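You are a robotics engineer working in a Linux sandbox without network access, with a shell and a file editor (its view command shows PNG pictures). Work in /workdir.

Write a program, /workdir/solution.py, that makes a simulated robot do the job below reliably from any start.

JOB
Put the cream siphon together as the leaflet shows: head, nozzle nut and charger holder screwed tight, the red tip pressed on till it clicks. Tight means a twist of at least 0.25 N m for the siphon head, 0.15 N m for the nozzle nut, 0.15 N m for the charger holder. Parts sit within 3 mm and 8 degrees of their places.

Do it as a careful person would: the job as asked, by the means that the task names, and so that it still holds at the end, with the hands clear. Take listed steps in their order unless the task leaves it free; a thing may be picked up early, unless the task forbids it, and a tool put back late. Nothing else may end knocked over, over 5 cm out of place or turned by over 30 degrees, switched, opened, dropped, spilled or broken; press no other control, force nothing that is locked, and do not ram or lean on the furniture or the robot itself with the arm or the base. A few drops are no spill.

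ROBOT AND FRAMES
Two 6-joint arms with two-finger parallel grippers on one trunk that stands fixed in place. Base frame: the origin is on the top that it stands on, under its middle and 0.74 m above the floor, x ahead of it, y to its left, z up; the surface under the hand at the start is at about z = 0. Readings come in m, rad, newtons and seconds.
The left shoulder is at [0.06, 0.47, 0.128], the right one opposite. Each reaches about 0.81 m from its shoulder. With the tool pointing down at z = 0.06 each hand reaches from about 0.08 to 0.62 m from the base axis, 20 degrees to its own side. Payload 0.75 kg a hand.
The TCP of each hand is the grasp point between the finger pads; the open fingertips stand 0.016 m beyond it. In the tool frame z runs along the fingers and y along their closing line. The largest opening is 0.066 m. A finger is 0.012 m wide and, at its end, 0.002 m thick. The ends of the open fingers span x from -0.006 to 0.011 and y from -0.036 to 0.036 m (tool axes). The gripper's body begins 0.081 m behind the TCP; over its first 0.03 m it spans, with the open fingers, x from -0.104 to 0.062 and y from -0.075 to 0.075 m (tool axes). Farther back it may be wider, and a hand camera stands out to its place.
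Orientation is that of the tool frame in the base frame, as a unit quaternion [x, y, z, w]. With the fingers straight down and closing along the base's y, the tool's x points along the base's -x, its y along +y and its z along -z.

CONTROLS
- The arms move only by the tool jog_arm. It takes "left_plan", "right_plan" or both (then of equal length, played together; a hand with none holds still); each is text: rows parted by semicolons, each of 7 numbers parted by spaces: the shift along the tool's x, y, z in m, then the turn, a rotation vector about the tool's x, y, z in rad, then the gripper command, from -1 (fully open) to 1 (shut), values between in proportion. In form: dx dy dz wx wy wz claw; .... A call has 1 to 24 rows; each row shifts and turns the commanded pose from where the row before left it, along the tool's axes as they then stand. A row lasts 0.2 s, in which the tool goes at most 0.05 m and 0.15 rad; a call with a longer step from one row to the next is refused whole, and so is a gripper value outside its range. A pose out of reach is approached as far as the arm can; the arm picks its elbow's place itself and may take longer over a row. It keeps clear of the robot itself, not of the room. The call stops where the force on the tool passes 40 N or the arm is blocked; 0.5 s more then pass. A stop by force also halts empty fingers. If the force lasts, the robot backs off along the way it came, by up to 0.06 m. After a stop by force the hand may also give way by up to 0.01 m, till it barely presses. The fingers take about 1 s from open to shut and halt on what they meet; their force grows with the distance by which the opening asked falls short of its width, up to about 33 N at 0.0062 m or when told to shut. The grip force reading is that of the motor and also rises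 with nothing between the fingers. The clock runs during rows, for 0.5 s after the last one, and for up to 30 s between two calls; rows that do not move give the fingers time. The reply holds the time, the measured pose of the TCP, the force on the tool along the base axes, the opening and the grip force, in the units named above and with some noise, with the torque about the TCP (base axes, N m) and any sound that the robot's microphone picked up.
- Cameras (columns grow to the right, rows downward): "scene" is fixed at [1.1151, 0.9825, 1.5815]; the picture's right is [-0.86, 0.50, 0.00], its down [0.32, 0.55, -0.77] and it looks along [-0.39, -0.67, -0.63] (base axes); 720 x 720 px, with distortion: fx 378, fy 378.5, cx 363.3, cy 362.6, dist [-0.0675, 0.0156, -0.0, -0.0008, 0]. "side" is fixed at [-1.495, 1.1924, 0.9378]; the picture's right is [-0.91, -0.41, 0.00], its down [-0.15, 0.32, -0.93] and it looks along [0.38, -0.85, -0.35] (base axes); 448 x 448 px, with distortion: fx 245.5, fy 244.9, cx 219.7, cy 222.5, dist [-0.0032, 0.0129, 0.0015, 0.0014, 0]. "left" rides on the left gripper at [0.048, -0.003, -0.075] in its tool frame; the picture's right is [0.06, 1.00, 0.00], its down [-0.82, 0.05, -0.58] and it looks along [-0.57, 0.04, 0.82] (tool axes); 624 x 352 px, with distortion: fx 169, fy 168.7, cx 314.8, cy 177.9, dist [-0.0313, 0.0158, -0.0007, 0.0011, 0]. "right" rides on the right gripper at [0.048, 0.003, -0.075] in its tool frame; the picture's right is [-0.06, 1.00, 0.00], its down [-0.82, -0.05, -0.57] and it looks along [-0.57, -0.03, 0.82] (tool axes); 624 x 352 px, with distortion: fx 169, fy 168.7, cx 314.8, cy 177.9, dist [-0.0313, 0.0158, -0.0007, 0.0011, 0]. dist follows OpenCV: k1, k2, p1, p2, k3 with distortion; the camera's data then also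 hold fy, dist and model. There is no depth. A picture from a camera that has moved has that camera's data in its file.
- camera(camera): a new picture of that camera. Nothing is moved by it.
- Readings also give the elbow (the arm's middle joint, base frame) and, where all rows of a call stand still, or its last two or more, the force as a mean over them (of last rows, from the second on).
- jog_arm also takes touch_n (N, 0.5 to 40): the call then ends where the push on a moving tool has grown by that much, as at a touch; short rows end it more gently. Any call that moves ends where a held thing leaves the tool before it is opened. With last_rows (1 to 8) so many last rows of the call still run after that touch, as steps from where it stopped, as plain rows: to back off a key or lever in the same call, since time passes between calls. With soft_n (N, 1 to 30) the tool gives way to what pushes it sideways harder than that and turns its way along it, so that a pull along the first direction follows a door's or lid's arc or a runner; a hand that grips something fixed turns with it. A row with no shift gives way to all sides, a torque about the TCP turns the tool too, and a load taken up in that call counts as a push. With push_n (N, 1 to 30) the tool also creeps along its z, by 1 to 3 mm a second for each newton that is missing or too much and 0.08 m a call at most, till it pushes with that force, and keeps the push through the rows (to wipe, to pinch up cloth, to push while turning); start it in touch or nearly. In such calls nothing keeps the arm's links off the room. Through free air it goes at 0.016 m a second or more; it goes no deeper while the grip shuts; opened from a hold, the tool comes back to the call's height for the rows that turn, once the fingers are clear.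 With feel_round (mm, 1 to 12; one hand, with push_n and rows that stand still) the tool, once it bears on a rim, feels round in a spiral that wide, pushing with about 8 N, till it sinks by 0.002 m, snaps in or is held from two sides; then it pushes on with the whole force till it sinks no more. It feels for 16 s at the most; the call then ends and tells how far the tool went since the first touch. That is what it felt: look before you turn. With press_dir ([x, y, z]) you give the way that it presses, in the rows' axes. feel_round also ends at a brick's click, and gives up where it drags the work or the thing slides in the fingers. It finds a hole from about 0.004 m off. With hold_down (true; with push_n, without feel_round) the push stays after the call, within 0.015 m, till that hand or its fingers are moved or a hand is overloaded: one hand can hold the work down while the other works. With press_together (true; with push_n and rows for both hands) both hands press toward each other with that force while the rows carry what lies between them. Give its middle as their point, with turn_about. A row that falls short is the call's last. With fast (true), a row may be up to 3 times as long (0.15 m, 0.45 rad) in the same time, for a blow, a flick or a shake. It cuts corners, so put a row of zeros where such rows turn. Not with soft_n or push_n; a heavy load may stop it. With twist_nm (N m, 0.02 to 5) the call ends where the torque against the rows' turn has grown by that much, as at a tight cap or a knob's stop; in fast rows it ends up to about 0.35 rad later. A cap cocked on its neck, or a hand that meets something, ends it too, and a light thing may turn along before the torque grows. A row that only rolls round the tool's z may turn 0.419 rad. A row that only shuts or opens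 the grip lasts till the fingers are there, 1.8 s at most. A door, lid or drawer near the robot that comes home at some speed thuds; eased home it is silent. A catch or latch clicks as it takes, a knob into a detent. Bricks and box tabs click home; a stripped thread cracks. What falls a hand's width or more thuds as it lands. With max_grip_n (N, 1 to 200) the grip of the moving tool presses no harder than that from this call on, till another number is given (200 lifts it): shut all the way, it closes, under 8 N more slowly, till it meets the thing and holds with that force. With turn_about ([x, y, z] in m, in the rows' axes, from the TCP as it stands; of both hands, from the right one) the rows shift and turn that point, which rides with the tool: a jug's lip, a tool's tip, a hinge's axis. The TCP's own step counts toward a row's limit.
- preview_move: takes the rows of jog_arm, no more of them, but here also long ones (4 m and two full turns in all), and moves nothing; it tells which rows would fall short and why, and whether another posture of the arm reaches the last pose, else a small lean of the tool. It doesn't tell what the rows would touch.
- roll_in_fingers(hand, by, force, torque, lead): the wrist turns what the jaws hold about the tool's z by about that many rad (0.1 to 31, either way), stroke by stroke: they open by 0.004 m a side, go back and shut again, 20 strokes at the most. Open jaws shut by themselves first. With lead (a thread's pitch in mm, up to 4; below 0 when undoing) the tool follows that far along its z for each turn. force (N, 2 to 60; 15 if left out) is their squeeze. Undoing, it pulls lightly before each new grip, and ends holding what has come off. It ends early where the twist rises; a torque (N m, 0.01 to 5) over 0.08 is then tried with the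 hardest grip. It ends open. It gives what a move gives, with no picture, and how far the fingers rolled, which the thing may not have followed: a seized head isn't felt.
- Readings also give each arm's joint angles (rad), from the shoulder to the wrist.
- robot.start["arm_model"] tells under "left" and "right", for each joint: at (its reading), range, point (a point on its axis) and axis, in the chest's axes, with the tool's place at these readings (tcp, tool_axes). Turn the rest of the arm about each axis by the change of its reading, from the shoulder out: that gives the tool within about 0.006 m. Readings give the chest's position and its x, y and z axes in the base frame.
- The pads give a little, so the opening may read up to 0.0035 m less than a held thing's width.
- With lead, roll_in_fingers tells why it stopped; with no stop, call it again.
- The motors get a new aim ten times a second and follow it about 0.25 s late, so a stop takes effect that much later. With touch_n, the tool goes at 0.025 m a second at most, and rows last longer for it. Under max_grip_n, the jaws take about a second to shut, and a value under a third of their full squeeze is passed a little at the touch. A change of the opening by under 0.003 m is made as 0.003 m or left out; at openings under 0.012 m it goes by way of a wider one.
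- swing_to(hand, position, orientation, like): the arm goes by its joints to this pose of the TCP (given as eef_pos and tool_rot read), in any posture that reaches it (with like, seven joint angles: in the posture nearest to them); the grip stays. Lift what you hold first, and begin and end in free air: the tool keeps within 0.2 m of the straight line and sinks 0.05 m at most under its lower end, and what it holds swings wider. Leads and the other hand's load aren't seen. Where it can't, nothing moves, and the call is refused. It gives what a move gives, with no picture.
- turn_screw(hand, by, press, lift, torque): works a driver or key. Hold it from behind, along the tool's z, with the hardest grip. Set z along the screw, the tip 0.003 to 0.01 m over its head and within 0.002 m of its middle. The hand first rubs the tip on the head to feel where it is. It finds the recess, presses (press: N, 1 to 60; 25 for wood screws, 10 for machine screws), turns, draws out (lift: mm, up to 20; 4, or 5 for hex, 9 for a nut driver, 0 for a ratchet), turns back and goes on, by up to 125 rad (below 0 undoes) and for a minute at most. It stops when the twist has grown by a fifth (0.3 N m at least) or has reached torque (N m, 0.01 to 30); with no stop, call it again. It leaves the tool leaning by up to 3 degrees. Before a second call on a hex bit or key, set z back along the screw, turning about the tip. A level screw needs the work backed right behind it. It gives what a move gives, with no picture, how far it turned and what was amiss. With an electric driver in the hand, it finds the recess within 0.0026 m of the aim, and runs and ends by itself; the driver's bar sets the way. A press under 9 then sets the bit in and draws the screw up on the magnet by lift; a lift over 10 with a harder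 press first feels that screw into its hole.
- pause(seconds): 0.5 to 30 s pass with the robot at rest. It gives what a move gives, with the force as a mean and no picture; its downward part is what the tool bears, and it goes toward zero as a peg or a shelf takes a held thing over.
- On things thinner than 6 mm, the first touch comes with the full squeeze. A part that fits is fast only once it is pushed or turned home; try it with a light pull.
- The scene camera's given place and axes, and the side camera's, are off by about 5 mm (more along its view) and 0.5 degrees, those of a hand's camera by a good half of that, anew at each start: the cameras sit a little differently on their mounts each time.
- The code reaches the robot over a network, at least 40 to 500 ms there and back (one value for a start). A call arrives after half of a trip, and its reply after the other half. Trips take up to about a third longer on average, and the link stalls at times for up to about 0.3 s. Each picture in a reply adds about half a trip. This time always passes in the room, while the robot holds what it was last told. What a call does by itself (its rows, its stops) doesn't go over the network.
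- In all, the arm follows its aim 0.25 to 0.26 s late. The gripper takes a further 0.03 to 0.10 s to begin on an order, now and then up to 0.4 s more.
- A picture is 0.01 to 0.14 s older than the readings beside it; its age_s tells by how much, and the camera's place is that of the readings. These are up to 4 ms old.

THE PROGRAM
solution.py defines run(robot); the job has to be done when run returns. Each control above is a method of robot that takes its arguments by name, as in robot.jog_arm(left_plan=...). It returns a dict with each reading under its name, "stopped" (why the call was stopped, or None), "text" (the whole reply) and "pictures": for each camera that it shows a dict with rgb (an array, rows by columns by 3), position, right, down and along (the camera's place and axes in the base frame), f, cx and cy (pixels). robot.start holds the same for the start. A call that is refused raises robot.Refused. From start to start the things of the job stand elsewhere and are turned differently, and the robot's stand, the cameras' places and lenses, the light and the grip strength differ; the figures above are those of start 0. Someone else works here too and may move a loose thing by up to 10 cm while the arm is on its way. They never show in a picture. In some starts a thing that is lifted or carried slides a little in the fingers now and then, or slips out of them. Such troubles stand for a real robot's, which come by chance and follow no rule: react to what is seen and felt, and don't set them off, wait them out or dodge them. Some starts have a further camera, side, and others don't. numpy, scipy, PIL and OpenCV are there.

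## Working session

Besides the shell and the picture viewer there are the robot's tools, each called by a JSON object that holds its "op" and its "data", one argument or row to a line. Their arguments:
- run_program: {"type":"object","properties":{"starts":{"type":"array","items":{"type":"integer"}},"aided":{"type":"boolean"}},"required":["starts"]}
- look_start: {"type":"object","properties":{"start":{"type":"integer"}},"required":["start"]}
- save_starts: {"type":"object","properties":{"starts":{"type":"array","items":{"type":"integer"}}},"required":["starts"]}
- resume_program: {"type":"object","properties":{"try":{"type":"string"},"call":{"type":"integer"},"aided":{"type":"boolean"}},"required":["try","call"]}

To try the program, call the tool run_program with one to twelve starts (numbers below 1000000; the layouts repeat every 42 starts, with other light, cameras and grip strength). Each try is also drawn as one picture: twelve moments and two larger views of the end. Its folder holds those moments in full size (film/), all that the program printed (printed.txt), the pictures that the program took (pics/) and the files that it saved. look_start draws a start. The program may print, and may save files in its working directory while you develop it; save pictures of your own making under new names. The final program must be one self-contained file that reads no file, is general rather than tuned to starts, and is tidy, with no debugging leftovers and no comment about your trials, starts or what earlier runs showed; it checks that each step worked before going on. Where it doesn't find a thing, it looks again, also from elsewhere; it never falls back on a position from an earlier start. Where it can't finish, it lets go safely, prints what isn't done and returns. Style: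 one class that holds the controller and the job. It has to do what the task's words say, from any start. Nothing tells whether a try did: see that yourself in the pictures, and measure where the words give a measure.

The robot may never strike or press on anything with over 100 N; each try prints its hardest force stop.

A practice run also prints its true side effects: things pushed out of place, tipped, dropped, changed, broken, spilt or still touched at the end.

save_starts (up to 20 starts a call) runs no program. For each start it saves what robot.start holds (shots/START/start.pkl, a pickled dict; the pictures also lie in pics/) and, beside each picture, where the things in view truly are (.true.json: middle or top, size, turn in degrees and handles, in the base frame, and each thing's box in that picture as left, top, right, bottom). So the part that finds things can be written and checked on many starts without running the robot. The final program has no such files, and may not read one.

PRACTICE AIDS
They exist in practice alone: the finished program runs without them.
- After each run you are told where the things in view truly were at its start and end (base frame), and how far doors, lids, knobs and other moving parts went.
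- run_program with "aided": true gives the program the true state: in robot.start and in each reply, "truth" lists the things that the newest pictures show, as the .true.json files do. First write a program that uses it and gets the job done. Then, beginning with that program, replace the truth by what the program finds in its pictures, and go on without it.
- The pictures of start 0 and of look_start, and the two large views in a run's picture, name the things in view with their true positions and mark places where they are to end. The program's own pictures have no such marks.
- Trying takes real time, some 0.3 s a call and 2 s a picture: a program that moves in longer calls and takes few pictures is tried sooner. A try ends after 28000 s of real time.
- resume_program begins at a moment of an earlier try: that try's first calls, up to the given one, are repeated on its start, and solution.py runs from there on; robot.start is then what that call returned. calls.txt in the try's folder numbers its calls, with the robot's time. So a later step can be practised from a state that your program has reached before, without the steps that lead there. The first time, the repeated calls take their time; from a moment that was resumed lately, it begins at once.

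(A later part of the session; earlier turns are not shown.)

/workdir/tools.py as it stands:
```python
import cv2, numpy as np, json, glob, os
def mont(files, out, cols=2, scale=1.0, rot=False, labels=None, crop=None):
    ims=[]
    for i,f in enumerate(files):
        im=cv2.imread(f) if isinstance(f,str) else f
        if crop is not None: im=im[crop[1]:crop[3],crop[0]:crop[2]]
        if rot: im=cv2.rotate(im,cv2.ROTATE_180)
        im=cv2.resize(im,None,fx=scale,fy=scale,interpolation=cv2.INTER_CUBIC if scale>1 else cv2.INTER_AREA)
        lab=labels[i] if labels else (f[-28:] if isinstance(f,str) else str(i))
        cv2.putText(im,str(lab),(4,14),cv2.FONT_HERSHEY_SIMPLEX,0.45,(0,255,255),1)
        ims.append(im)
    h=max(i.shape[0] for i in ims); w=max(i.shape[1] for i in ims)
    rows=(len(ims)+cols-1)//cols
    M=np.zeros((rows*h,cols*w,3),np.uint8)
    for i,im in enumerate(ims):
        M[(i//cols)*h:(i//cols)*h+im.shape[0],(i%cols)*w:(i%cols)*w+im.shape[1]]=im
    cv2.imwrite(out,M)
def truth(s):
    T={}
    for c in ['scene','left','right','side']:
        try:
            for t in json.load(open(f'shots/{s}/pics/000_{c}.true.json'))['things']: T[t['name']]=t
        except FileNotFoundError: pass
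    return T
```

```bash
cd /workdir; python3 -c "
from tools import *
for n in ['head gasket','nozzle nut','siphon bottle','siphon head','tulip tip','valve piston','siphon parts board','siphon leaflet']:
    print(n)
    out=[]
    for s in range(40):
        t=truth(s).get(n)
        if t is None: continue
        out.append(f\"{t['centre'][0]*100:.0f},{t['centre'][1]*100:.0f},{t['centre'][2]*1000:.0f} t{t.get('tilt')}\"+(f\" y{t.get('yaw',0):.0f}\" if 'board' in n or 'head' == n[-4:] or 'leaf' in n else ''))
    print('  '+'|'.join(out))
    print('  sizes',set(tuple(truth(s)[n]['size']) for s in range(40) if n in truth(s)))
mont([f'shots/{s}/pics/000_{c}.png' for s in range(1,7) for c in ['left','right']],'v/a.png',cols=2,scale=1.0,rot=True)
"
```

```text
head gasket
  46,15,16 t0|18,28,11 t17|15,-2,16 t0|18,6,16 t0|41,7,16 t0|34,18,16 t0|15,-7,11 t18|16,13,16 t0|34,26,16 t0|16,30,11 t17|19,14,16 t0|18,21,16 t0|11,0,16 t0|22,-14,16 t0|17,28,16 t0|20,10,16 t0|31,20,16 t0|17,5,12 t22|17,2,16 t0|37,28,16 t0|14,-22,16 t0|16,-6,16 t0|22,22,16 t0|23,14,16 t0|14,2,12 t20|31,16,16 t0|13,7,16 t0|30,-2,16 t0|25,13,16 t0|32,17,16 t0|25,14,16 t0|22,2,16 t0|18,12,16 t0|19,3,16 t0|15,8,11 t18|16,21,16 t0|22,-10,16 t0|29,13,16 t0|22,18,16 t0|17,-5,13 t24
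  sizes {(0.047, 0.047, 0.011)}
nozzle nut
  22,-8,22 t90|29,0,21 t90|18,-6,21 t90|13,-18,22 t90|29,-10,22 t90|26,-27,21 t90|20,-8,22 t90|32,17,21 t90|24,-26,11 t89|13,11,22 t90|13,14,22 t90|11,7,22 t90|16,-16,21 t90|20,10,21 t90|18,-5,22 t90|22,-5,21 t90|16,-25,11 t89|14,-6,17 t0|20,-4,21 t90|16,-12,22 t90|21,0,22 t90|20,-4,22 t90|15,4,21 t90|17,-14,21 t90|18,-25,22 t90|23,1,21 t90|18,1,21 t90|13,-19,21 t90|27,-2,22 t90|16,-22,11 t89|23,-5,21 t90|18,-23,22 t90|23,0,21 t90|8,-22,22 t90|22,8,22 t90|26,-16,21 t90|20,-22,22 t90|21,-22,21 t90
  sizes {(0.023, 0.023, 0.034)}
siphon bottle
  34,1,80 t0|38,7,80 t0|28,-1,80 t0|38,-11,80 t0|26,-8,80 t0|32,-18,80 t0|37,-11,80 t0|32,-1,80 t0|41,4,80 t0|31,4,80 t0|24,-9,80 t0|33,-13,80 t0|16,-25,70 t0|38,-14,80 t0|32,-23,70 t0|22,-34,70 t0|36,-0,80 t0|38,-0,80 t0|33,2,80 t0|33,1,80 t0|22,-41,70 t0|31,-1,80 t0|40,6,80 t0|34,-14,80 t0|32,12,80 t0|34,-2,80 t0|30,-21,80 t0|32,-11,80 t0|27,-4,80 t0|26,-10,80 t0|39,6,80 t0|41,-10,80 t0|32,4,80 t0|32,3,80 t0|35,-4,80 t0|26,0,80 t0|29,-28,80 t0|44,7,80 t0|33,-10,80 t0|33,-14,80 t0
  sizes {(0.06, 0.06, 0.14)}
siphon head
  24,1,33 t0 y-165|23,6,33 t0 y-158|31,16,33 t0 y117|40,21,33 t0 y-112|35,16,33 t0 y-116|18,5,33 t0 y-70|22,22,31 t20 y-6|32,18,33 t0 y44|30,-5,33 t0 y-106|40,17,33 t0 y19|37,13,33 t0 y0|31,18,33 t0 y170|13,30,28 t15 y-74|24,18,29 t16 y-157|29,26,33 t0 y-22|42,11,33 t0 y38|22,7,33 t0 y-168|20,16,33 t0 y33|43,16,33 t0 y-163|20,13,33 t0 y174|32,3,33 t0 y94|32,22,33 t0 y-109|42,15,33 t0 y14|32,-1,33 t0 y154|38,28,33 t17 y112|21,-13,33 t0 y75|34,22,33 t0 y156|38,22,33 t0 y-173|40,20,33 t0 y-64|40,11,33 t0 y167|39,25,33 t0 y67|21,-16,33 t0 y172|30,21,33 t0 y-40|34,17,33 t0 y67|35,19,33 t0 y-126|19,-10,33 t0 y162|42,12,33 t0 y-75|25,-7,33 t0 y-95|38,11,33 t0 y72|39,15,33 t0 y-123
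  sizes {(0.08, 0.06, 0.046)}
tulip tip
  17,-7,19 t87|24,19,19 t87|9,-11,19 t85|10,-21,19 t87|4,-18,9 t86|16,-12,9 t86|25,-13,19 t87|21,2,19 t87|21,-3,13 t113|22,-5,19 t87|18,-23,19 t87|20,10,19 t87|25,16,19 t87|13,-33,18 t83|16,10,13 t113|17,3,19 t86|20,-13,9 t87|27,2,19 t87|23,-2,19 t87|30,23,19 t87|15,-3,19 t87|29,14,19 t87|16,-6,19 t87|18,-18,19 t87|29,25,19 t87|22,0,19 t87|25,10,19 t87|42,14,19 t87|12,8,14 t115|16,17,19 t87|11,13,9 t87|17,-28,9 t87|13,8,9 t86|11,-0,19 t87|23,-5,19 t87|15,-18,19 t87|31,3,19 t87|31,-12,19 t87|17,-8,19 t87|21,-29,17 t131
  sizes {(0.019, 0.019, 0.038)}
valve piston
  18,7,13 t0|21,18,23 t0|12,-12,23 t0|12,-14,23 t0|16,11,23 t0|28,29,23 t0|29,8,23 t0|20,26,13 t0|20,2,13 t0|28,15,23 t0|26,11,23 t0|31,12,23 t0|19,11,23 t0|17,-24,23 t0|25,4,23 t0|13,-15,23 t0|26,-2,23 t0|25,-16,23 t0|14,-19,23 t0|22,22,23 t0|8,-20,23 t0|30,9,23 t0|31,22,23 t0|32,14,5 t82|14,-5,13 t0|21,20,13 t0|16,-20,23 t0|24,24,23 t0|25,29,13 t0|22,1,23 t0|17,31,23 t0|21,21,13 t0|22,21,23 t0|17,27,13 t0|23,-9,23 t0|41,7,13 t0|22,4,23 t0|22,-0,23 t0|24,2,23 t0|25,-24,23 t0
  sizes {(0.012, 0.012, 0.026)}
siphon parts board
  30,-4,14 t0 y-106|35,4,14 t0 y-82|23,-4,14 t0 y-97|30,-2,14 t0 y-107|26,-2,14 t0 y-101|32,6,14 t0 y-83|30,-4,14 t0 y-91|30,-2,14 t0 y-87|35,7,14 t0 y-83|31,4,14 t0 y-88|26,-3,14 t0 y-91|24,2,14 t0 y-101|23,3,14 t0 y-104|27,-9,14 t0 y-93|31,5,14 t0 y-88|34,4,14 t0 y-83|33,-1,14 t0 y-80|30,-4,14 t0 y-99|32,7,14 t0 y-88|20,-12,14 t0 y-96|25,-1,14 t0 y-98|28,1,14 t0 y-104|24,-11,14 t0 y-101|30,4,14 t0 y-95|33,-6,14 t0 y-98|26,-0,14 t0 y-93|34,2,14 t0 y-95|27,3,14 t0 y-96|26,-4,14 t0 y-99|32,11,14 t0 y-83|32,-4,14 t0 y-87|32,3,14 t0 y-85|23,1,14 t0 y-93|32,6,14 t0 y-76|24,-3,14 t0 y-100|32,-6,14 t0 y-94|34,5,14 t0 y-88|30,-5,14 t0 y-90|32,-7,14 t0 y-81
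  sizes {(0.5, 0.28, 0.027)}
siphon leaflet
  60,-3,133 t0 y-100|61,8,133 t0 y-82|52,-6,133 t0 y-99|56,-9,133 t0 y-104|53,-8,133 t0 y-101|59,9,133 t0 y-85|57,-8,133 t0 y-91|56,1,133 t0 y-87|61,9,133 t0 y-86|57,15,133 t0 y-85|52,1,133 t0 y-91|49,-3,133 t0 y-101|49,-4,133 t0 y-103|54,-12,133 t0 y-92|59,17,133 t0 y-88|62,1,133 t0 y-81|60,6,133 t0 y-82|56,-8,133 t0 y-98|58,7,133 t0 y-87|47,-12,133 t0 y-99|52,-6,133 t0 y-103|55,-6,133 t0 y-104|50,-15,133 t0 y-101|56,-0,133 t0 y-93|58,-14,133 t0 y-101|54,-3,133 t0 y-93|62,-5,133 t0 y-94|53,0,133 t0 y-96|52,-10,133 t0 y-99|58,16,133 t0 y-80|58,-1,133 t0 y-83|61,-6,133 t0 y-84|50,-0,133 t0 y-93|62,2,133 t0 y-81|51,-12,133 t0 y-101|58,-2,133 t0 y-96|61,7,133 t0 y-87|57,-6,133 t0 y-90|59,-2,133 t0 y-85
  sizes {(0.42, 0.193, 0.265)}
```

View /workdir/v/a.png

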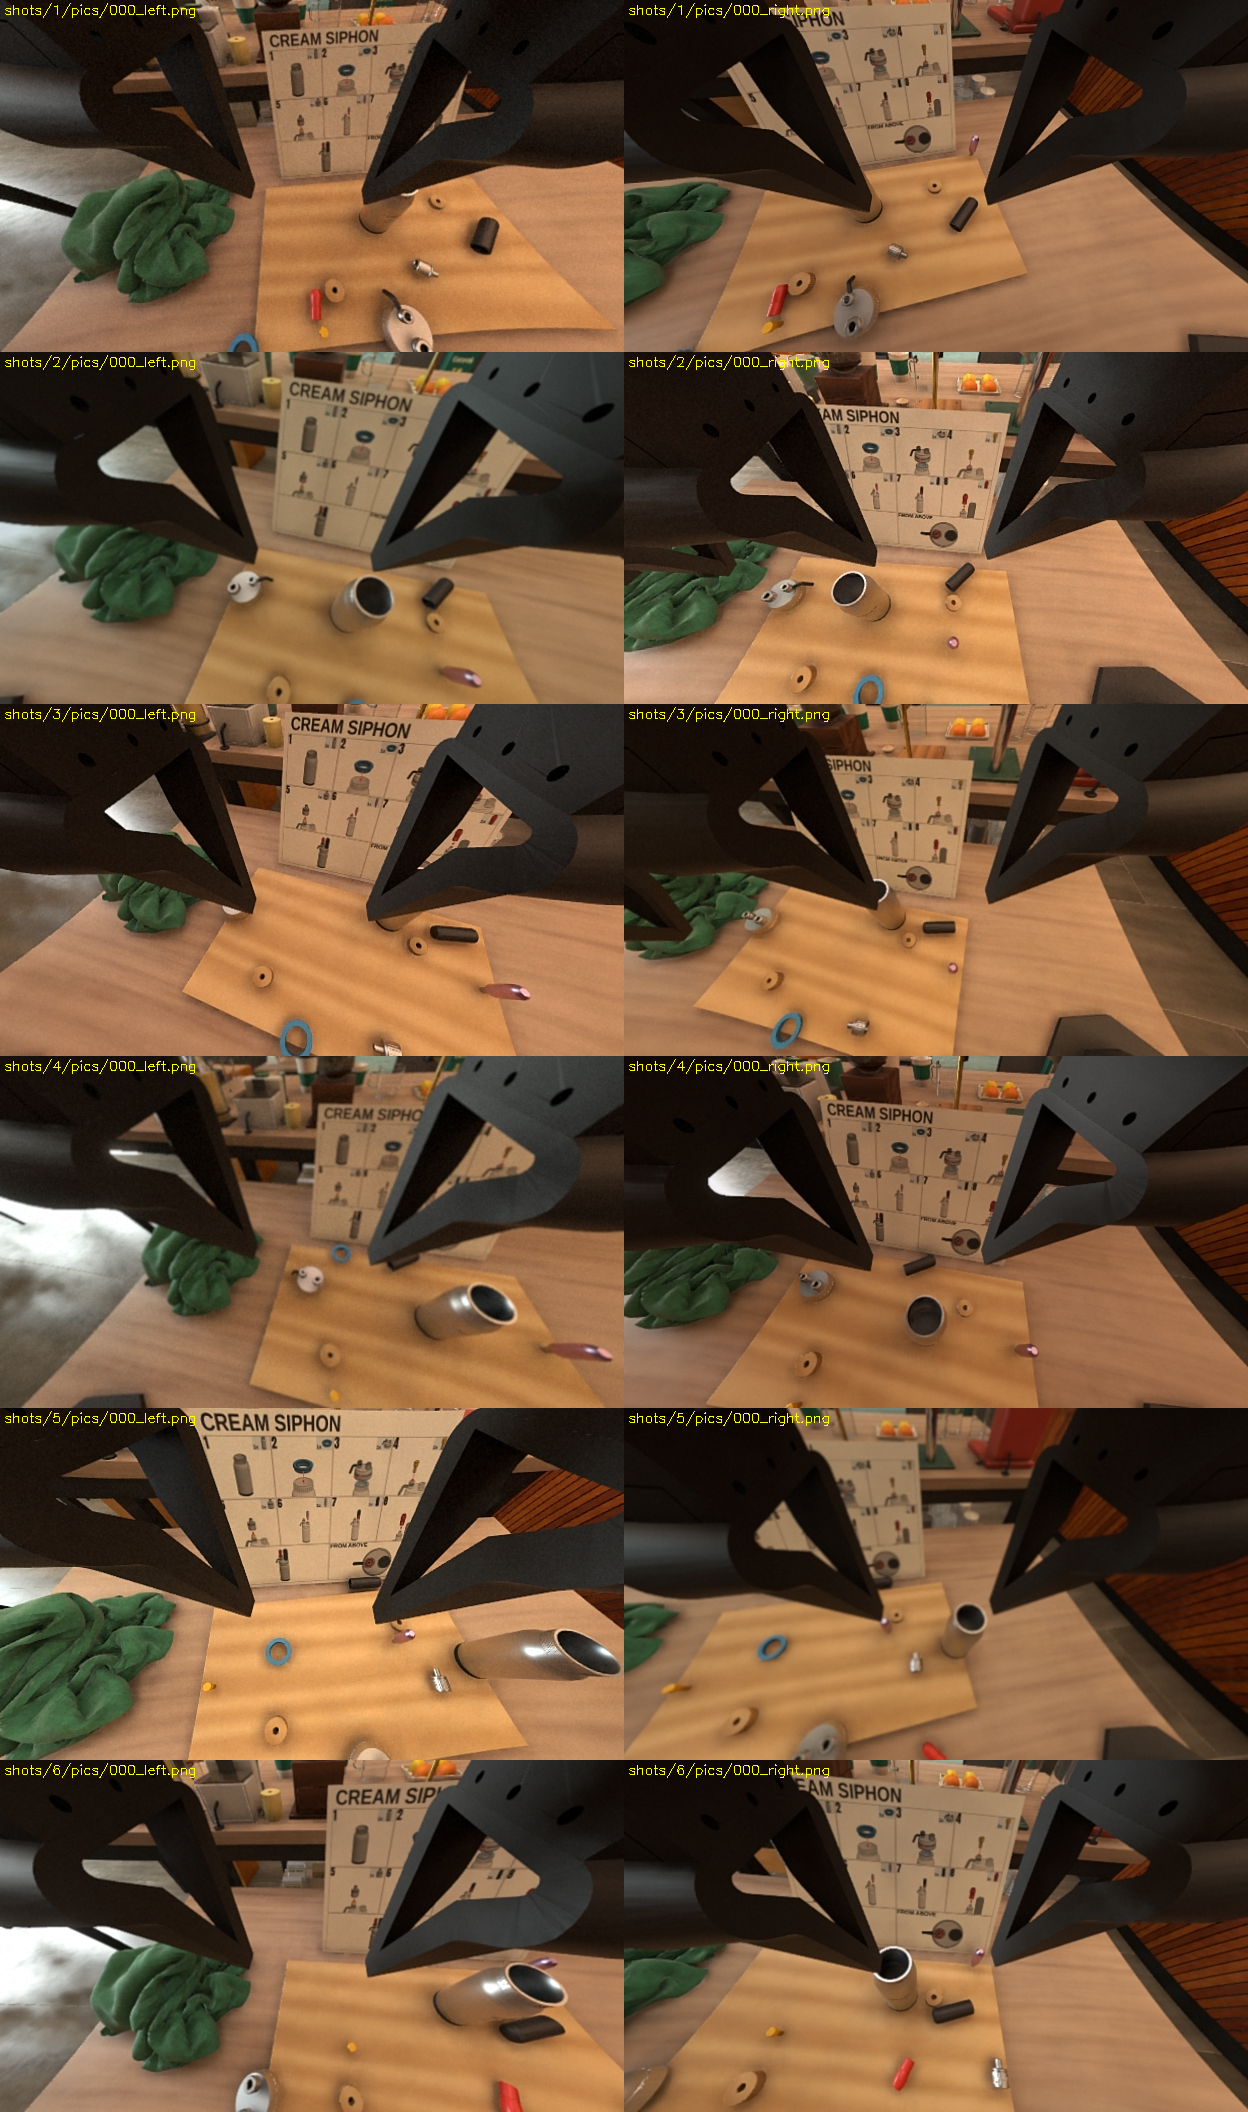

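```bash
cd /workdir; cat > solution.py <<'EOF'
import numpy as np, time, os, sys, pickle
from scipy.spatial.transform import Rotation as Rot
def run(robot):
    print(os.getcwd(), sys.version, os.cpu_count())
    print([a for a in dir(robot) if not a.startswith('_')])
    def show(tag, r, t0):
        print(tag, 'wall %.2f'%(time.time()-t0), list(r.get('pictures',{}).keys()), [k for k in r if k not in robot.start])
        print(r['text'])
    t0=time.time(); r=robot.jog_arm(right_plan='0 0 0 0 0 0 -1'); show('zero',r,t0)
    t0=time.time(); r=robot.jog_arm(right_plan='0 0 0 0 0 0 -1'); show('zero',r,t0)
    t0=time.time(); r=robot.jog_arm(right_plan='0 0 0.02 0 0 0 -1'); show('z20',r,t0)
    t0=time.time(); r=robot.pause(seconds=1); show('pause',r,t0)
    t0=time.time(); r=robot.camera(camera='right'); show('cam',r,t0)
    t0=time.time(); r=robot.preview_move(right_plan='0 0 0.02 0 0 0 -1; 0 0.9 0 0 0 0 -1'); print(r)
    for i in range(6):
        r=robot.jog_arm(right_plan='0 0.002 0 0 0 0 -1'); print(r['time'], r['right_eef_pos'], r['right_tool_rot'], r['right_joint angles'])
    t0=time.time(); r=robot.swing_to(hand='right', position=[0.3,-0.2,0.25], orientation=[0,1,0,0]); show('swing',r,t0)
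    print(robot.start.get('truth'))
EOF
```

```text
(no output)
```

{"op": "run_program", "data": {
  "starts": [0],
  "aided": true
}}

```text
start 0: the program ran to its end; ended at 14 s after 13 calls; force stops 0; side effects: none; picture: runs/003_start0/film.png
truly, at the start (base frame, m): siphon bottle middle [0.345, 0.006, 0.08], turned 127.0 degrees; head gasket middle [0.459, 0.153, 0.016], turned -120.0 degrees; valve piston middle [0.177, 0.066, 0.013], turned 128.0 degrees; gas charger middle [0.367, -0.209, 0.042], turned -59.0 degrees; siphon head middle [0.236, 0.008, 0.033], turned -165.0 degrees; nozzle nut middle [0.22, -0.08, 0.022], turned -169.0 degrees; charger holder middle [0.347, -0.087, 0.024], turned -78.0 degrees; tulip tip middle [0.17, -0.073, 0.019], turned -107.0 degrees; siphon parts board middle [0.302, -0.035, 0.014], turned -106.0 degrees; siphon leaflet middle [0.597, -0.032, 0.133], turned -100.0 degrees
truly, at the end (base frame, m): siphon bottle middle [0.345, 0.006, 0.08], turned 127.0 degrees; head gasket middle [0.459, 0.153, 0.016], turned -120.0 degrees; valve piston middle [0.177, 0.066, 0.013], turned 128.0 degrees; gas charger middle [0.367, -0.209, 0.042], turned -59.0 degrees; siphon head middle [0.236, 0.008, 0.033], turned -165.0 degrees; nozzle nut middle [0.22, -0.08, 0.022], turned -169.0 degrees; charger holder middle [0.347, -0.087, 0.024], turned -78.0 degrees; tulip tip middle [0.17, -0.073, 0.019], turned -107.0 degrees; siphon parts board middle [0.302, -0.035, 0.014], turned -106.0 degrees; siphon leaflet middle [0.597, -0.032, 0.133], turned -100.0 degrees
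883]
10.4 [0.3145, -0.1549, 0.2542] [-0.001, 1.0, -0.003, -0.005] [0.888, 0.173, 0.0, 1.262, 0.005, 1.721, 0.887]
11.5 [0.3141, -0.1535, 0.2547] [-0.002, 1.0, -0.003, -0.005] [0.892, 0.178, 0.0, 1.255, 0.005, 1.723, 0.89]
12.6 [0.3139, -0.1517, 0.255] [-0.001, 1.0, -0.003, -0.005] [0.895, 0.182, 0.0, 1.246, 0.005, 1.726, 0.894]
swing wall 1.06 [] []
time: 14.0
left_eef_pos: [0.2712, 0.1049, 0.3079]
left_tool_rot: [0.0, 1.0, 0.005, -0.003]
left_ft_force: [-0.7, 1.1, -1.7]
left_moment: [-0.1, -0.01, 0.01]
left_grip_width: 0.0661
left_grip_force: 0.0
left_joint angles: [1.047, 0.298, 0.0, 0.895, 0.0, 1.96, 1.047]
left_elbow: [0.1329, 0.3439, 0.397]
right_eef_pos: [0.3019, -0.1959, 0.239]
right_tool_rot: [0.0, 1.0, -0.01, -0.012]
right_ft_force: [4.5, 5.8, 3.6]
right_moment: [-0.1, 0.13, -0.01]
right_grip_width: 0.0661
right_grip_force: 0.1
right_joint angles: [0.845, 0.044, 0.0, 1.482, 0.005, 1.649, 0.845]
right_elbow: [0.108, -0.416, 0.4251]
chest position: [-0.0, -0.0001, 0.128]
chest axes: [[1.0, 0.0, 0.0], [0.0, 1.0, 0.0], [0.0, 0.0, 1.0]]
[{'name': 'siphon bottle', 'centre': [0.345, 0.006, 0.08], 'size': [0.06, 0.06, 0.14], 'yaw': 127.0, 'tilt': 0, 'foot_top_z': [0.01, 0.15]}, {'name': 'head gasket', 'centre': [0.459, 0.153, 0.016], 'size': [0.047, 0.047, 0.011], 'yaw': -120.0, 'tilt': 0, 'foot_top_z': [0.01, 0.021]}, {'name': 'valve piston', 'centre': [0.177, 0.066, 0.013], 'size': [0.012, 0.012, 0.026], 'yaw': 128.0, 'tilt': 0, 'foot_top_z': [0.0, 0.026]}, {'name': 'gas charger', 'centre': [0.367, -0.209, 0.042], 'size': [0.018, 0.017, 0.064], 'yaw': -59.0, 'tilt': 0, 'foot_top_z': [0.01, 0.074]}, {'name': 'siphon head', 'centre': [0.236, 0.008, 0.033], 'size': [0.08, 0.06, 0.046], 'yaw': -165.0, 'tilt': 0, 'foot_top_z': [0.01, 0.056]}, {'name': 'nozzle nut', 'centre':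 [0.22, -0.08, 0.022], 'size': [0.023, 0.023, 0.034], 'yaw': -169.0, 'tilt': 90, 'foot_top_z': [0.01, 0.033]}, {'name': 'charger holder', 'centre': [0.347, -0.087, 0.024], 'size': [0.027, 0.027, 0.073], 'yaw': -78.0, 'tilt': 90, 'foot_top_z': [0.01, 0.037]}, {'name': 'tulip tip', 'centre': [0.17, -0.073, 0.019], 'size': [0.019, 0.019, 0.038], 'yaw': -107.0, 'tilt': 87, 'foot_top_z': [0.009, 0.029]}, {'name': 'siphon parts board', 'centre': [0.302, -0.035, 0.014], 'size': [0.5, 0.28, 0.027], 'yaw': -106.0, 'tilt': 0, 'foot_top_z': [0.0, 0.027]}, {'name': 'siphon leaflet', 'centre': [0.597, -0.032, 0.133], 'size': [0.42, 0.193, 0.265], 'yaw': -100.0, 'tilt': 0, 'foot_top_z': [0.0, 0.265]}]
```

```bash
cd /workdir; ls -R runs/003_start0 | head -60; cat runs/003_start0/calls.txt; grep -v '^left\|^chest' runs/003_start0/printed.txt | cut -c1-600 | head -120
```

```text
runs/003_start0:
calls.txt
film
film.png
pics
printed.txt
solution.py

runs/003_start0/film:
00_0s.png
01_0s.png
02_5s.png
03_5s.png
04_5s.png
05_5s.png
06_10s.png
07_10s.png
08_10s.png
09_10s.png
10_14s.png
11_14s.png

runs/003_start0/pics:
000_left.json
000_left.png
000_right.json
000_right.png
000_scene.json
000_scene.png
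000_side.json
000_side.png
005_right.json
005_right.png
1 0.9 s jog_arm
2 2.0 s jog_arm
3 3.1 s jog_arm
4 5.0 s pause
5 5.4 s camera
6 6.0 s preview_move
7 7.1 s jog_arm
8 8.2 s jog_arm
9 9.3 s jog_arm
10 10.4 s jog_arm
11 11.5 s jog_arm
12 12.6 s jog_arm
13 14.0 s swing_to
/workdir/runs/003_start0 3.13.15 (main, Aug  5 2026, 12:25:43) [GCC 15.3.0] 2
['Refused', 'start']
zero wall 0.66 [] ['left_mean force', 'right_mean force', "right joints allow a turn about the tool's z of"]
time: 0.9
right_eef_pos: [0.315, -0.1604, 0.2724]
right_tool_rot: [-0.001, 1.0, -0.004, -0.006]
right_ft_force: [-1.7, -0.2, 0.0]
right_mean force: [-1.39, -1.04, -1.13]
right_moment: [0.05, -0.07, -0.03]
right_grip_width: 0.0661
right_grip_force: 0.0
right_joint angles: [0.88, 0.173, 0.0, 1.203, 0.005, 1.784, 0.878]
right_elbow: [0.13, -0.3849, 0.4129]
right joints allow a turn about the tool's z of: [2.094, -3.84]
zero wall 0.60 [] ['left_mean force', 'right_mean force', "right joints allow a turn about the tool's z of"]
time: 2.0
right_eef_pos: [0.315, -0.1604, 0.2724]
right_tool_rot: [-0.001, 1.0, -0.004, -0.006]
right_ft_force: [-1.7, -1.2, -1.3]
right_mean force: [-1.65, -1.17, -1.5]
right_moment: [0.05, -0.08, -0.02]
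right_grip_width: 0.0661
right_grip_force: 0.1
right_joint angles: [0.88, 0.173, 0.0, 1.203, 0.005, 1.784, 0.878]
right_elbow: [0.13, -0.3849, 0.4129]
right joints allow a turn about the tool's z of: [2.094, -3.84]
z20 wall 0.73 [] ["right joints allow a turn about the tool's z of"]
time: 3.1
right_eef_pos: [0.3158, -0.1591, 0.2498]
right_tool_rot: [-0.001, 1.0, -0.009, -0.01]
right_ft_force: [3.7, 5.3, 4.4]
right_moment: [-0.12, 0.02, -0.01]
right_grip_width: 0.0661
right_grip_force: 0.1
right_joint angles: [0.88, 0.173, 0.0, 1.278, 0.005, 1.719, 0.878]
right_elbow: [0.13, -0.3849, 0.4129]
right joints allow a turn about the tool's z of: [2.094, -3.84]
pause wall 1.23 [] ['left_mean force', 'right_mean force']
time: 5.0
right_eef_pos: [0.3159, -0.1591, 0.2488]
right_tool_rot: [-0.001, 1.0, -0.009, -0.01]
right_ft_force: [4.3, 4.9, 4.4]
right_mean force: [4.47, 5.48, 4.06]
right_moment: [-0.19, 0.06, -0.04]
right_grip_width: 0.0661
right_grip_force: 0.2
right_joint angles: [0.88, 0.173, 0.0, 1.281, 0.005, 1.716, 0.878]
right_elbow: [0.13, -0.3849, 0.4129]
cam wall 1.02 ['right'] ['taken']
taken
{'stopped': None, 'text': 'right hand would fall short: row 2 (row 2: the arm is stretched; short by 0.753 m and 0.0 rad; no clear posture reaches the last pose from here)', 'right hand would fall short': 'row 2 (row 2: the arm is stretched; short by 0.753 m and 0.0 rad; no clear posture reaches the last pose from here)', 'truth': [{'name': 'siphon bottle', 'centre': [0.345, 0.006, 0.08], 'size': [0.06, 0.06, 0.14], 'yaw': 127.0, 'tilt': 0, 'foot_top_z': [0.01, 0.15]}, {'name': 'head gasket', 'centre': [0.459, 0.153, 0.016], 'size': [0.047, 0.047, 0.011], 'yaw': -120.0, 'tilt': 0, 'foot_top_z'
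7.1 [0.3158, -0.1591, 0.2488] [-0.001, 1.0, -0.009, -0.01] [0.88, 0.173, 0.0, 1.281, 0.005, 1.716, 0.878]
8.2 [0.3154, -0.1584, 0.2495] [-0.001, 1.0, -0.008, -0.01] [0.881, 0.173, 0.0, 1.279, 0.005, 1.716, 0.88]
9.3 [0.3146, -0.1569, 0.2511] [-0.001, 1.0, -0.006, -0.008] [0.885, 0.173, 0.0, 1.274, 0.005, 1.716, 0.883]
10.4 [0.3145, -0.1549, 0.2542] [-0.001, 1.0, -0.003, -0.005] [0.888, 0.173, 0.0, 1.262, 0.005, 1.721, 0.887]
11.5 [0.3141, -0.1535, 0.2547] [-0.002, 1.0, -0.003, -0.005] [0.892, 0.178, 0.0, 1.255, 0.005, 1.723, 0.89]
12.6 [0.3139, -0.1517, 0.255] [-0.001, 1.0, -0.003, -0.005] [0.895, 0.182, 0.0, 1.246, 0.005, 1.726, 0.894]
swing wall 1.06 [] []
time: 14.0
right_eef_pos: [0.3019, -0.1959, 0.239]
right_tool_rot: [0.0, 1.0, -0.01, -0.012]
right_ft_force: [4.5, 5.8, 3.6]
right_moment: [-0.1, 0.13, -0.01]
right_grip_width: 0.0661
right_grip_force: 0.1
right_joint angles: [0.845, 0.044, 0.0, 1.482, 0.005, 1.649, 0.845]
right_elbow: [0.108, -0.416, 0.4251]
[{'name': 'siphon bottle', 'centre': [0.345, 0.006, 0.08], 'size': [0.06, 0.06, 0.14], 'yaw': 127.0, 'tilt': 0, 'foot_top_z': [0.01, 0.15]}, {'name': 'head gasket', 'centre': [0.459, 0.153, 0.016], 'size': [0.047, 0.047, 0.011], 'yaw': -120.0, 'tilt': 0, 'foot_top_z': [0.01, 0.021]}, {'name': 'valve piston', 'centre': [0.177, 0.066, 0.013], 'size': [0.012, 0.012, 0.026], 'yaw': 128.0, 'tilt': 0, 'foot_top_z': [0.0, 0.026]}, {'name': 'gas charger', 'centre': [0.367, -0.209, 0.042], 'size': [0.018, 0.017, 0.064], 'yaw': -59.0, 'tilt': 0, 'foot_top_z': [0.01, 0.074]}, {'name': 'siphon head', 'cen
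```

View /workdir/runs/003_start0/film.png

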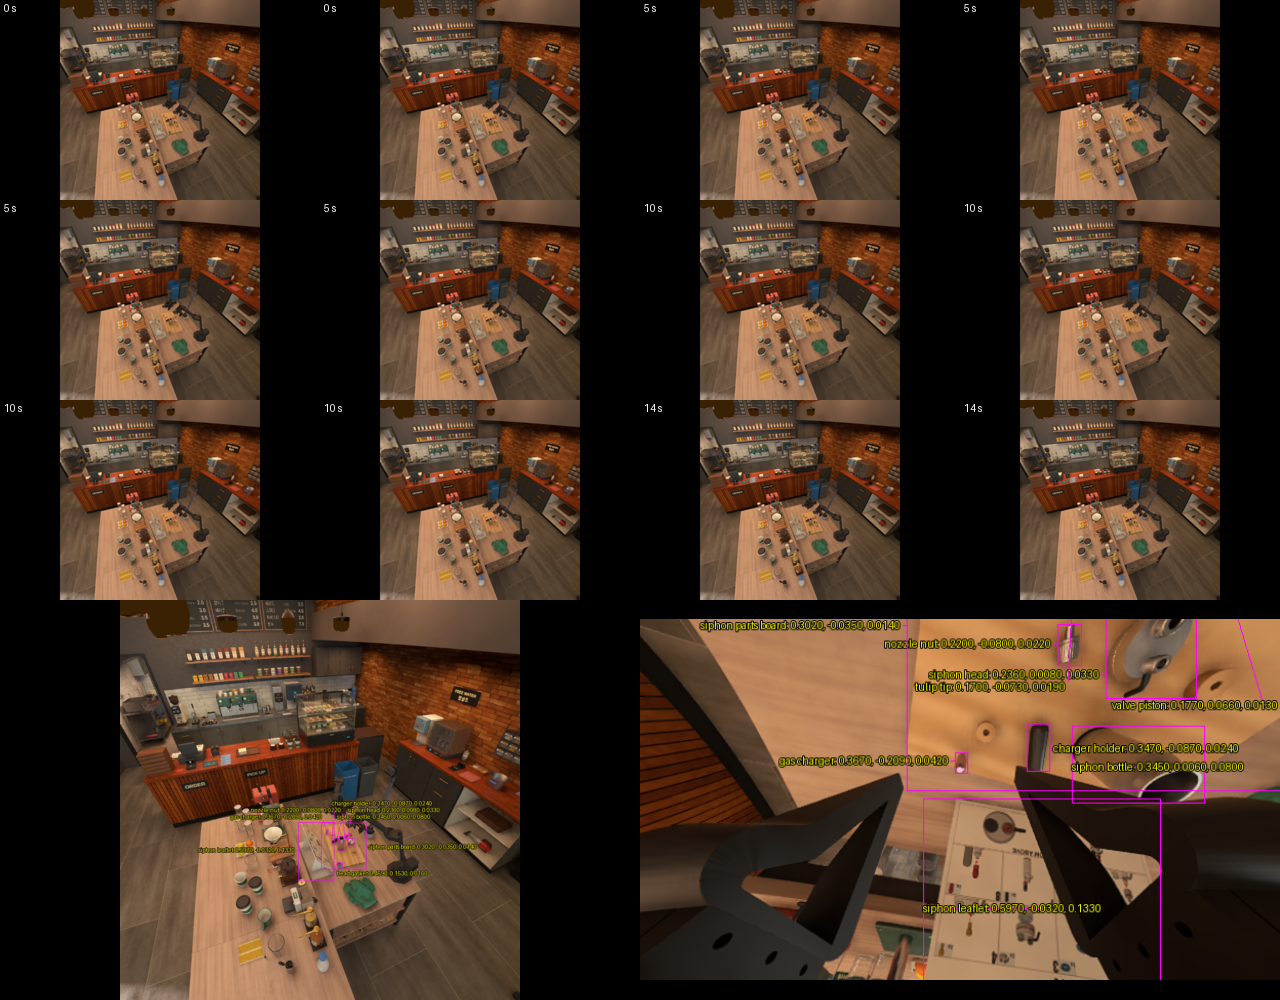

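```bash
cd /workdir; cat > dev.py <<'EOF'
"""development helpers (not part of the final program)"""
import numpy as np, pickle, time, os
from scipy.spatial.transform import Rotation as Rot
SIDE={'left':1.0,'right':-1.0}
LO=np.array([-3.05433,-1.81514,0.03491,-3.05433,-1.8326,-3.05433]); HI=np.array([3.05433,1.22173,3.10669,3.05433,2.19911,3.05433])
UP=np.hypot(0.05955,0.3); UA=np.arctan2(0.05955,0.3); FORE=0.3; HAND=0.1997
def rx(a): c,s=np.cos(a),np.sin(a); return np.array([[1,0,0],[0,c,-s],[0,s,c]])
def ry(a): c,s=np.cos(a),np.sin(a); return np.array([[c,0,s],[0,1,0],[-s,0,c]])
def rz(a): c,s=np.cos(a),np.sin(a); return np.array([[c,-s,0],[s,c,0],[0,0,1]])
def T(R,p):
    M=np.eye(4); M[:3,:3]=R; M[:3,3]=p; return M
def inv(M): return T(M[:3,:3].T,-M[:3,:3].T@M[:3,3])
def rv(R): return Rot.from_matrix(R).as_rotvec()
def ex(v): return Rot.from_rotvec(v).as_matrix()
def unit(v): v=np.asarray(v,float); return v/np.linalg.norm(v)
def chain(h,q):
    s=SIDE[h]; S=np.array([0.06,0.47*s,0.128])
    R1=rz(-s*q[0]); R2=R1@ry(q[1]); E=S+R2@np.array([0.05955,0,0.3])
    R3=R2@ry(q[2]-np.pi/2); W=E+R3[:,0]*FORE
    R4=R3@rx(-s*q[3]); R5=R4@ry(q[4]); R6=R5@rx(-s*q[5])
    R=R6@ry(np.pi/2); P=W+R[:,2]*HAND
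    axes=np.array([[0,0,-s],R1[:,1],R1[:,1],-s*R3[:,0],R4[:,1],-s*R5[:,0]])
    pts=np.array([S,S,E,W,W,W])
    return T(R,P),axes,pts
def fk(h,q): return chain(h,q)[0]
def jac(h,q):
    M,a,p=chain(h,q); return np.vstack([np.cross(a,M[:3,3]-p).T,a.T])
def ik_all(h,M):
    s=SIDE[h]; S=np.array([0.06,0.47*s,0.128]); W=M[:3,3]-HAND*M[:3,2]; d=W-S
    hd=np.arctan2(d[1],d[0]); r=np.hypot(d[0],d[1]); L=np.hypot(r,d[2])
    c=(UP**2+L**2-FORE**2)/(2*UP*L)
    if abs(c)>1: return []
    a=np.arctan2(r,d[2])-np.arccos(c); q2=a-UA
    e=np.array([r-UP*np.sin(a),d[2]-UP*np.cos(a)]); pit=-np.arctan2(e[1],e[0]); q3=pit-q2+np.pi/2
    R3=rz(hd)@ry(pit); A=R3.T@M[:3,:3]@ry(-np.pi/2); out=[]
    for sg in (1,-1):
        b=sg*np.arccos(np.clip(A[0,0],-1,1)); a4=np.arctan2(sg*A[1,0],-sg*A[2,0]); a6=np.arctan2(sg*A[0,1],sg*A[0,2])
        out.append(np.array([-s*hd,q2,q3,-s*a4,b,-s*a6]))
    return out
def ik(h,M,near=None,margin=0.02):
    c=[q for q in ik_all(h,M) if np.all(q>LO+margin) and np.all(q<HI-margin)]
    if not c: return None
    if near is None: near=np.array([1,0,1,0,1.5,0])
    return min(c,key=lambda q:np.abs(q-near).sum())
def frame(z,x):
    z=unit(z); x=unit(np.asarray(x,float)-z*np.dot(x,z)); return np.column_stack([x,np.cross(z,x),z])
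def qof(r,h): return np.array(r[h+'_joint angles'])[[0,1,3,4,5,6]]
def poseof(r,h): return T(Rot.from_quat(r[h+'_tool_rot']).as_matrix(),r[h+'_eef_pos'])
def camT(p):
    R=np.column_stack([p['right'],p['down'],p['along']]); u,_,vt=np.linalg.svd(R); return T(u@vt,p['position'])
class Dev:
    def __init__(s,robot):
        s.r=robot; s.last=robot.start; s.log=[('start',{},robot.start,None)]
        s.cmd={h:poseof(s.last,h) for h in SIDE}; s.g={h:-1.0 for h in SIDE}
    def call(s,name,**k):
        r=getattr(s.r,name)(**k)
        if 'left_eef_pos' in r: s.last=r
        s.log.append((name,k,r,{h:s.cmd[h].copy() for h in SIDE})); return r
    def pose(s,h): return poseof(s.last,h)
    def q(s,h): return qof(s.last,h)
    def rows(s,h,Ms,g=None,**k):
        if g is not None: s.g[h]=g
        r=None
        for i in range(0,len(Ms),24):
            out=[]
            for M in Ms[i:i+24]:
                D=inv(s.cmd[h])@M; s.cmd[h]=M
                out.append(' '.join('%.6f'%v for v in [*D[:3,3],*rv(D[:3,:3]),s.g[h]]))
            r=s.call('jog_arm',**{h+'_plan':'; '.join(out)},**k)
            if r['stopped']: print('stopped',r['stopped']); break
        return r
    def line(s,h,M,v=0.03,w=0.12,g=None,hold=0,**k):
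        A=s.cmd[h]; d=M[:3,3]-A[:3,3]; o=rv(M[:3,:3]@A[:3,:3].T)
        n=int(max(1,np.ceil(np.linalg.norm(d)/v),np.ceil(np.linalg.norm(o)/w)))
        Ms=[T(ex(o*t)@A[:3,:3],A[:3,3]+d*t) for t in np.arange(1,n+1)/n]
        return s.rows(h,Ms+[Ms[-1]]*hold,g,**k)
    def joints(s,h,q1,g=None,hold=0,v=0.04,w=0.13):
        q0=ik(h,s.cmd[h],s.q(h),-0.05); n=1
        while True:
            Ms=[fk(h,q0+(q1-q0)*t) for t in np.arange(0,n+1)/n]
            D=[inv(a)@b for a,b in zip(Ms,Ms[1:])]
            if max(np.linalg.norm(d[:3,3]) for d in D)<v and max(np.linalg.norm(rv(d[:3,:3])) for d in D)<w: break
            n+=1
        return s.rows(h,Ms[1:]+[Ms[-1]]*hold,g)
    def pic(s,h): return s.call('camera',camera=h)['pictures'][h]
    def save(s,name='log.pkl'): pickle.dump(s.log,open(name,'wb'))
EOF
python3 - <<'EOF'
from dev import *
np.set_printoptions(precision=4,suppress=True,linewidth=160)
for st in [0,1,2,3,4,5]:
    s=pickle.load(open(f'shots/{st}/start.pkl','rb'))
    for h in SIDE:
        m=s['arm_model'][h]; q=np.array(m['at'])[[0,1,3,4,5,6]]
        M,a,p=chain(h,q)
        X=inv(M)@camT(s['pictures'][h])
        print(st,h,M[:3,3]-np.array(m['tcp'])-[0,0,.128],M[:3,3]-s[h+'_eef_pos'],rv(M[:3,:3]@np.array(m['tool_axes'])), np.abs(ik(h,M,q)-q).max().round(5), m['point'][1], s['chest position'])
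        P=s['pictures'][h]; print('     cam',X[:3,3],rv(X[:3,:3]),P['f'],P['fy'],P['cx'],P['cy'],P['dist'],P['rgb'].shape)
EOF
```

```text
0 left [-0.0001  0.      0.    ] [-0.0001  0.     -0.0001] [-0.0001  0.0008 -0.0008] 0.0 [0.06, 0.47, 0.0] [-0.0, -0.0001, 0.128]
     cam [ 0.0467 -0.0019 -0.0749] [-0.4921 -0.4619  1.4582] 169.0 168.7 314.8 177.9 [-0.0313  0.0158 -0.0007  0.0011  0.    ] (352, 624, 3)
0 right [-0.0001  0.0001 -0.    ] [0.     0.0001 0.0001] [0.0001 0.0007 0.0009] 0.0 [0.06, -0.47, 0.0] [-0.0, -0.0001, 0.128]
     cam [ 0.0478  0.0033 -0.0749] [-0.4704 -0.4988  1.5746] 169.0 168.7 314.8 177.9 [-0.0313  0.0158 -0.0007  0.0011  0.    ] (352, 624, 3)
1 left [-0.0001  0.      0.0001] [-0.0001  0.0002 -0.0001] [-0.0001  0.0007 -0.0008] 0.0 [0.06, 0.47, 0.0] [-0.0, 0.0, 0.1279]
     cam [ 0.0467 -0.0019 -0.0749] [-0.491  -0.4622  1.4582] 169.0 168.7 314.8 177.9 [-0.0313  0.0158 -0.0007  0.0011  0.    ] (352, 624, 3)
1 right [-0.0001  0.      0.0001] [-0.0001  0.0003  0.0003] [0.0001 0.0008 0.0008] 0.0 [0.06, -0.47, 0.0] [-0.0, 0.0, 0.1279]
     cam [ 0.0477  0.0032 -0.0748] [-0.4695 -0.4993  1.575 ] 169.0 168.7 314.8 177.9 [-0.0313  0.0158 -0.0007  0.0011  0.    ] (352, 624, 3)
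2 left [-0.0001 -0.0001 -0.    ] [-0.0001 -0.0001  0.0001] [ 0.      0.0009 -0.001 ] 0.0 [0.06, 0.47, 0.0] [0.0001, 0.0, 0.1279]
     cam [ 0.0466 -0.0017 -0.0751] [-0.4911 -0.4623  1.4561] 169.0 168.7 314.8 177.9 [-0.0313  0.0158 -0.0007  0.0011  0.    ] (352, 624, 3)
2 right [-0.0001 -0.     -0.    ] [-0.0001 -0.0001 -0.0001] [-0.0001  0.0008  0.0009] 0.0 [0.06, -0.47, 0.0] [0.0001, 0.0, 0.1279]
     cam [ 0.0477  0.0035 -0.0751] [-0.47   -0.4986  1.5731] 169.0 168.7 314.8 177.9 [-0.0313  0.0158 -0.0007  0.0011  0.    ] (352, 624, 3)
3 left [-0.  0. -0.] [-0.0002  0.0002 -0.    ] [ 0.0001  0.0009 -0.0008] 0.0 [0.06, 0.47, 0.0] [-0.0, 0.0, 0.128]
     cam [ 0.0467 -0.002  -0.0748] [-0.4915 -0.4606  1.459 ] 169.0 168.7 314.8 177.9 [-0.0313  0.0158 -0.0007  0.0011  0.    ] (352, 624, 3)
3 right [-0.0001 -0.0001  0.0001] [-0.      0.0001  0.0001] [0.     0.0007 0.0008] 0.0 [0.06, -0.47, 0.0] [-0.0, 0.0, 0.128]
     cam [ 0.0479  0.0033 -0.0748] [-0.4703 -0.4967  1.5756] 169.0 168.7 314.8 177.9 [-0.0313  0.0158 -0.0007  0.0011  0.    ] (352, 624, 3)
4 left [-0.0001  0.     -0.    ] [ 0.      0.0001 -0.    ] [ 0.      0.0008 -0.0008] 0.0 [0.06, 0.47, 0.0] [0.0001, 0.0001, 0.128]
     cam [ 0.0465 -0.0019 -0.0751] [-0.492  -0.4625  1.46  ] 169.0 168.7 314.8 177.9 [-0.0313  0.0158 -0.0007  0.0011  0.    ] (352, 624, 3)
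4 right [-0.0001 -0.      0.    ] [-0.0001  0.0001 -0.0001] [-0.      0.0008  0.0009] 0.0 [0.06, -0.47, 0.0] [0.0001, 0.0001, 0.128]
     cam [ 0.0478  0.0035 -0.0748] [-0.4706 -0.4988  1.5762] 169.0 168.7 314.8 177.9 [-0.0313  0.0158 -0.0007  0.0011  0.    ] (352, 624, 3)
5 left [-0.0001 -0.      0.0001] [-0.0002 -0.     -0.0001] [-0.      0.0007 -0.0008] 0.0 [0.06, 0.47, 0.0] [0.0, 0.0002, 0.1281]
     cam [ 0.0468 -0.002  -0.075 ] [-0.492  -0.4626  1.4584] 169.0 168.7 314.8 177.9 [-0.0313  0.0158 -0.0007  0.0011  0.    ] (352, 624, 3)
5 right [-0.0001  0.     -0.    ] [-0.0001 -0.0002 -0.0002] [0.     0.0008 0.0007] 0.0 [0.06, -0.47, 0.0] [0.0, 0.0002, 0.1281]
     cam [ 0.0478  0.0034 -0.0747] [-0.4712 -0.4991  1.5748] 169.0 168.7 314.8 177.9 [-0.0313  0.0158 -0.0007  0.0011  0.    ] (352, 624, 3)
```

```bash
cd /workdir; cat > solution.py <<'EOF'
import sys; sys.path.insert(0,'/workdir')
from dev import *
def down(yaw,tilt=0.0,lean=0.0):
    """tool pointing down, camera looking toward heading yaw; tilt pitches the fingers toward that heading"""
    return rz(yaw)@ry(-tilt)@rx(lean)@np.diag([-1,1,-1.0])
def run(robot):
    d=Dev(robot); tr={t['name']:np.array(t['centre']) for t in robot.start['truth']}
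    def go(h,p,R,g=None):
        M=T(R,p); q=ik(h,M,d.q(h))
        if q is None: print('no ik',h,p); return False
        d.joints(h,q,g=g,hold=3); return True
    rng=np.random.default_rng(0)
    try:
        go('left',[0.25,0.33,0.3],down(-0.3))
        for p,R in [([0.40,-0.08,0.24],down(-0.17,0.6)),([0.44,-0.12,0.22],down(-0.17,0.9)),([0.44,0.02,0.25],down(-0.17,0.9)),([0.45,-0.10,0.20],down(-0.17,0.4))]:
            if go('right',p,R): d.pic('right')
        n=0
        while n<26:
            p=np.array([rng.uniform(0.2,0.4),rng.uniform(-0.25,0.1),rng.uniform(0.2,0.3)])
            R=down(rng.uniform(-1.2,2.0),rng.uniform(-0.5,0.5),rng.uniform(-0.5,0.5))
            q=ik('right',T(R,p),d.q('right'))
            if q is None or abs(q[3])>1.5: continue
            go('right',p,R); d.pic('right'); n+=1
        go('right',[0.3,-0.1,0.25],down(0))
        for name,hs in [('nozzle nut',[0.07,0.035]),('tulip tip',[0.035]),('siphon head',[0.08,0.05]),('valve piston',[0.04])]:
            for hh in hs:
                if go('right',tr[name]+[0,0,hh],down(0.0 if name!='valve piston' else 0.0)): d.pic('right')
            d.line('right',T(d.cmd['right'][:3,:3],d.cmd['right'][:3,3]+[0,0,0.08]))
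        go('right',[0.25,0.0,0.25],down(0))
        for hh in [0.12,0.095]:
            go('right',tr['siphon bottle']+[0,0,hh],down(0)); d.pic('right')
        go('right',[0.35,-0.1,0.25],down(0))
        go('right',tr['gas charger']+[0,0,0.06],down(0)); d.pic('right')
        go('right',tr['gas charger']+[0,0,0.06],down(0),g=1); d.rows('right',[d.cmd['right']]*5); d.pic('right')
    finally:
        d.save()
EOF
```

```text
(no output)
```

{"op": "run_program", "data": {
  "starts": [0],
  "aided": true
}}

```text
start 0: the program ran to its end; ended at 161 s after 87 calls; force stops 0; side effects: none; picture: runs/004_start0/film.png
truly, at the start (base frame, m): siphon bottle middle [0.345, 0.006, 0.08], turned 127.0 degrees; head gasket middle [0.459, 0.153, 0.016], turned -120.0 degrees; valve piston middle [0.177, 0.066, 0.013], turned 128.0 degrees; gas charger middle [0.367, -0.209, 0.042], turned -59.0 degrees; siphon head middle [0.236, 0.008, 0.033], turned -165.0 degrees; nozzle nut middle [0.22, -0.08, 0.022], turned -169.0 degrees; charger holder middle [0.347, -0.087, 0.024], turned -78.0 degrees; tulip tip middle [0.17, -0.073, 0.019], turned -107.0 degrees; siphon parts board middle [0.302, -0.035, 0.014], turned -106.0 degrees; siphon leaflet middle [0.597, -0.032, 0.133], turned -100.0 degrees
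truly, at the end (base frame, m): siphon bottle middle [0.345, 0.006, 0.08], turned 127.0 degrees; head gasket middle [0.459, 0.153, 0.016], turned -120.0 degrees; valve piston middle [0.177, 0.066, 0.013], turned 128.0 degrees; gas charger middle [0.367, -0.209, 0.042], turned -59.0 degrees; siphon head middle [0.236, 0.008, 0.033], turned -165.0 degrees; nozzle nut middle [0.22, -0.08, 0.022], turned -169.0 degrees; charger holder middle [0.347, -0.087, 0.024], turned -78.0 degrees; tulip tip middle [0.17, -0.073, 0.019], turned -107.0 degrees; siphon parts board middle [0.302, -0.035, 0.014], turned -106.0 degrees; siphon leaflet middle [0.597, -0.032, 0.133], turned -100.0 degrees; grinder leaflet middle [0.313, -0.228, -0.187], turned -100.0 degrees; green staff t-shirt middle [0.458, 0.451, 0.04], its own corners (two of the hem, then the upper outer ends) [[0.504, 0.334, 0.002], [0.343, 0.486, 0.002], [0.345, 0.468, 0.019], [0.51, 0.444, 0.001]], the middle of its top edge [0.395, 0.518, 0.011], 14% lying open
no ik right [0.44, 0.02, 0.25]
no ik right [0.345 0.006 0.2  ]
no ik right [0.345 0.006 0.175]
```

```bash
cd /workdir; ls runs/004_start0/pics | grep png | tr '\n' ' '; python3 -c "
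from tools import *
f=sorted(glob.glob('runs/004_start0/pics/*right.png'))
mont(f[1:4],'v/a.png',cols=1,scale=2.0,rot=True)
mont(f[-10:],'v/b.png',cols=2,scale=1.4,rot=False)
"
```

```text
000_left.png 000_right.png 000_scene.png 000_side.png 004_right.png 006_right.png 009_right.png 011_right.png 014_right.png 017_right.png 019_right.png 023_right.png 026_right.png 028_right.png 031_right.png 033_right.png 036_right.png 038_right.png 041_right.png 043_right.png 046_right.png 048_right.png 051_right.png 054_right.png 058_right.png 061_right.png 064_right.png 067_right.png 069_right.png 072_right.png 074_right.png 077_right.png 079_right.png 083_right.png 085_right.png 089_right.png 092_right.png 095_right.png 098_right.png 102_right.png 103_right.png 106_right.png 110_right.png 
```

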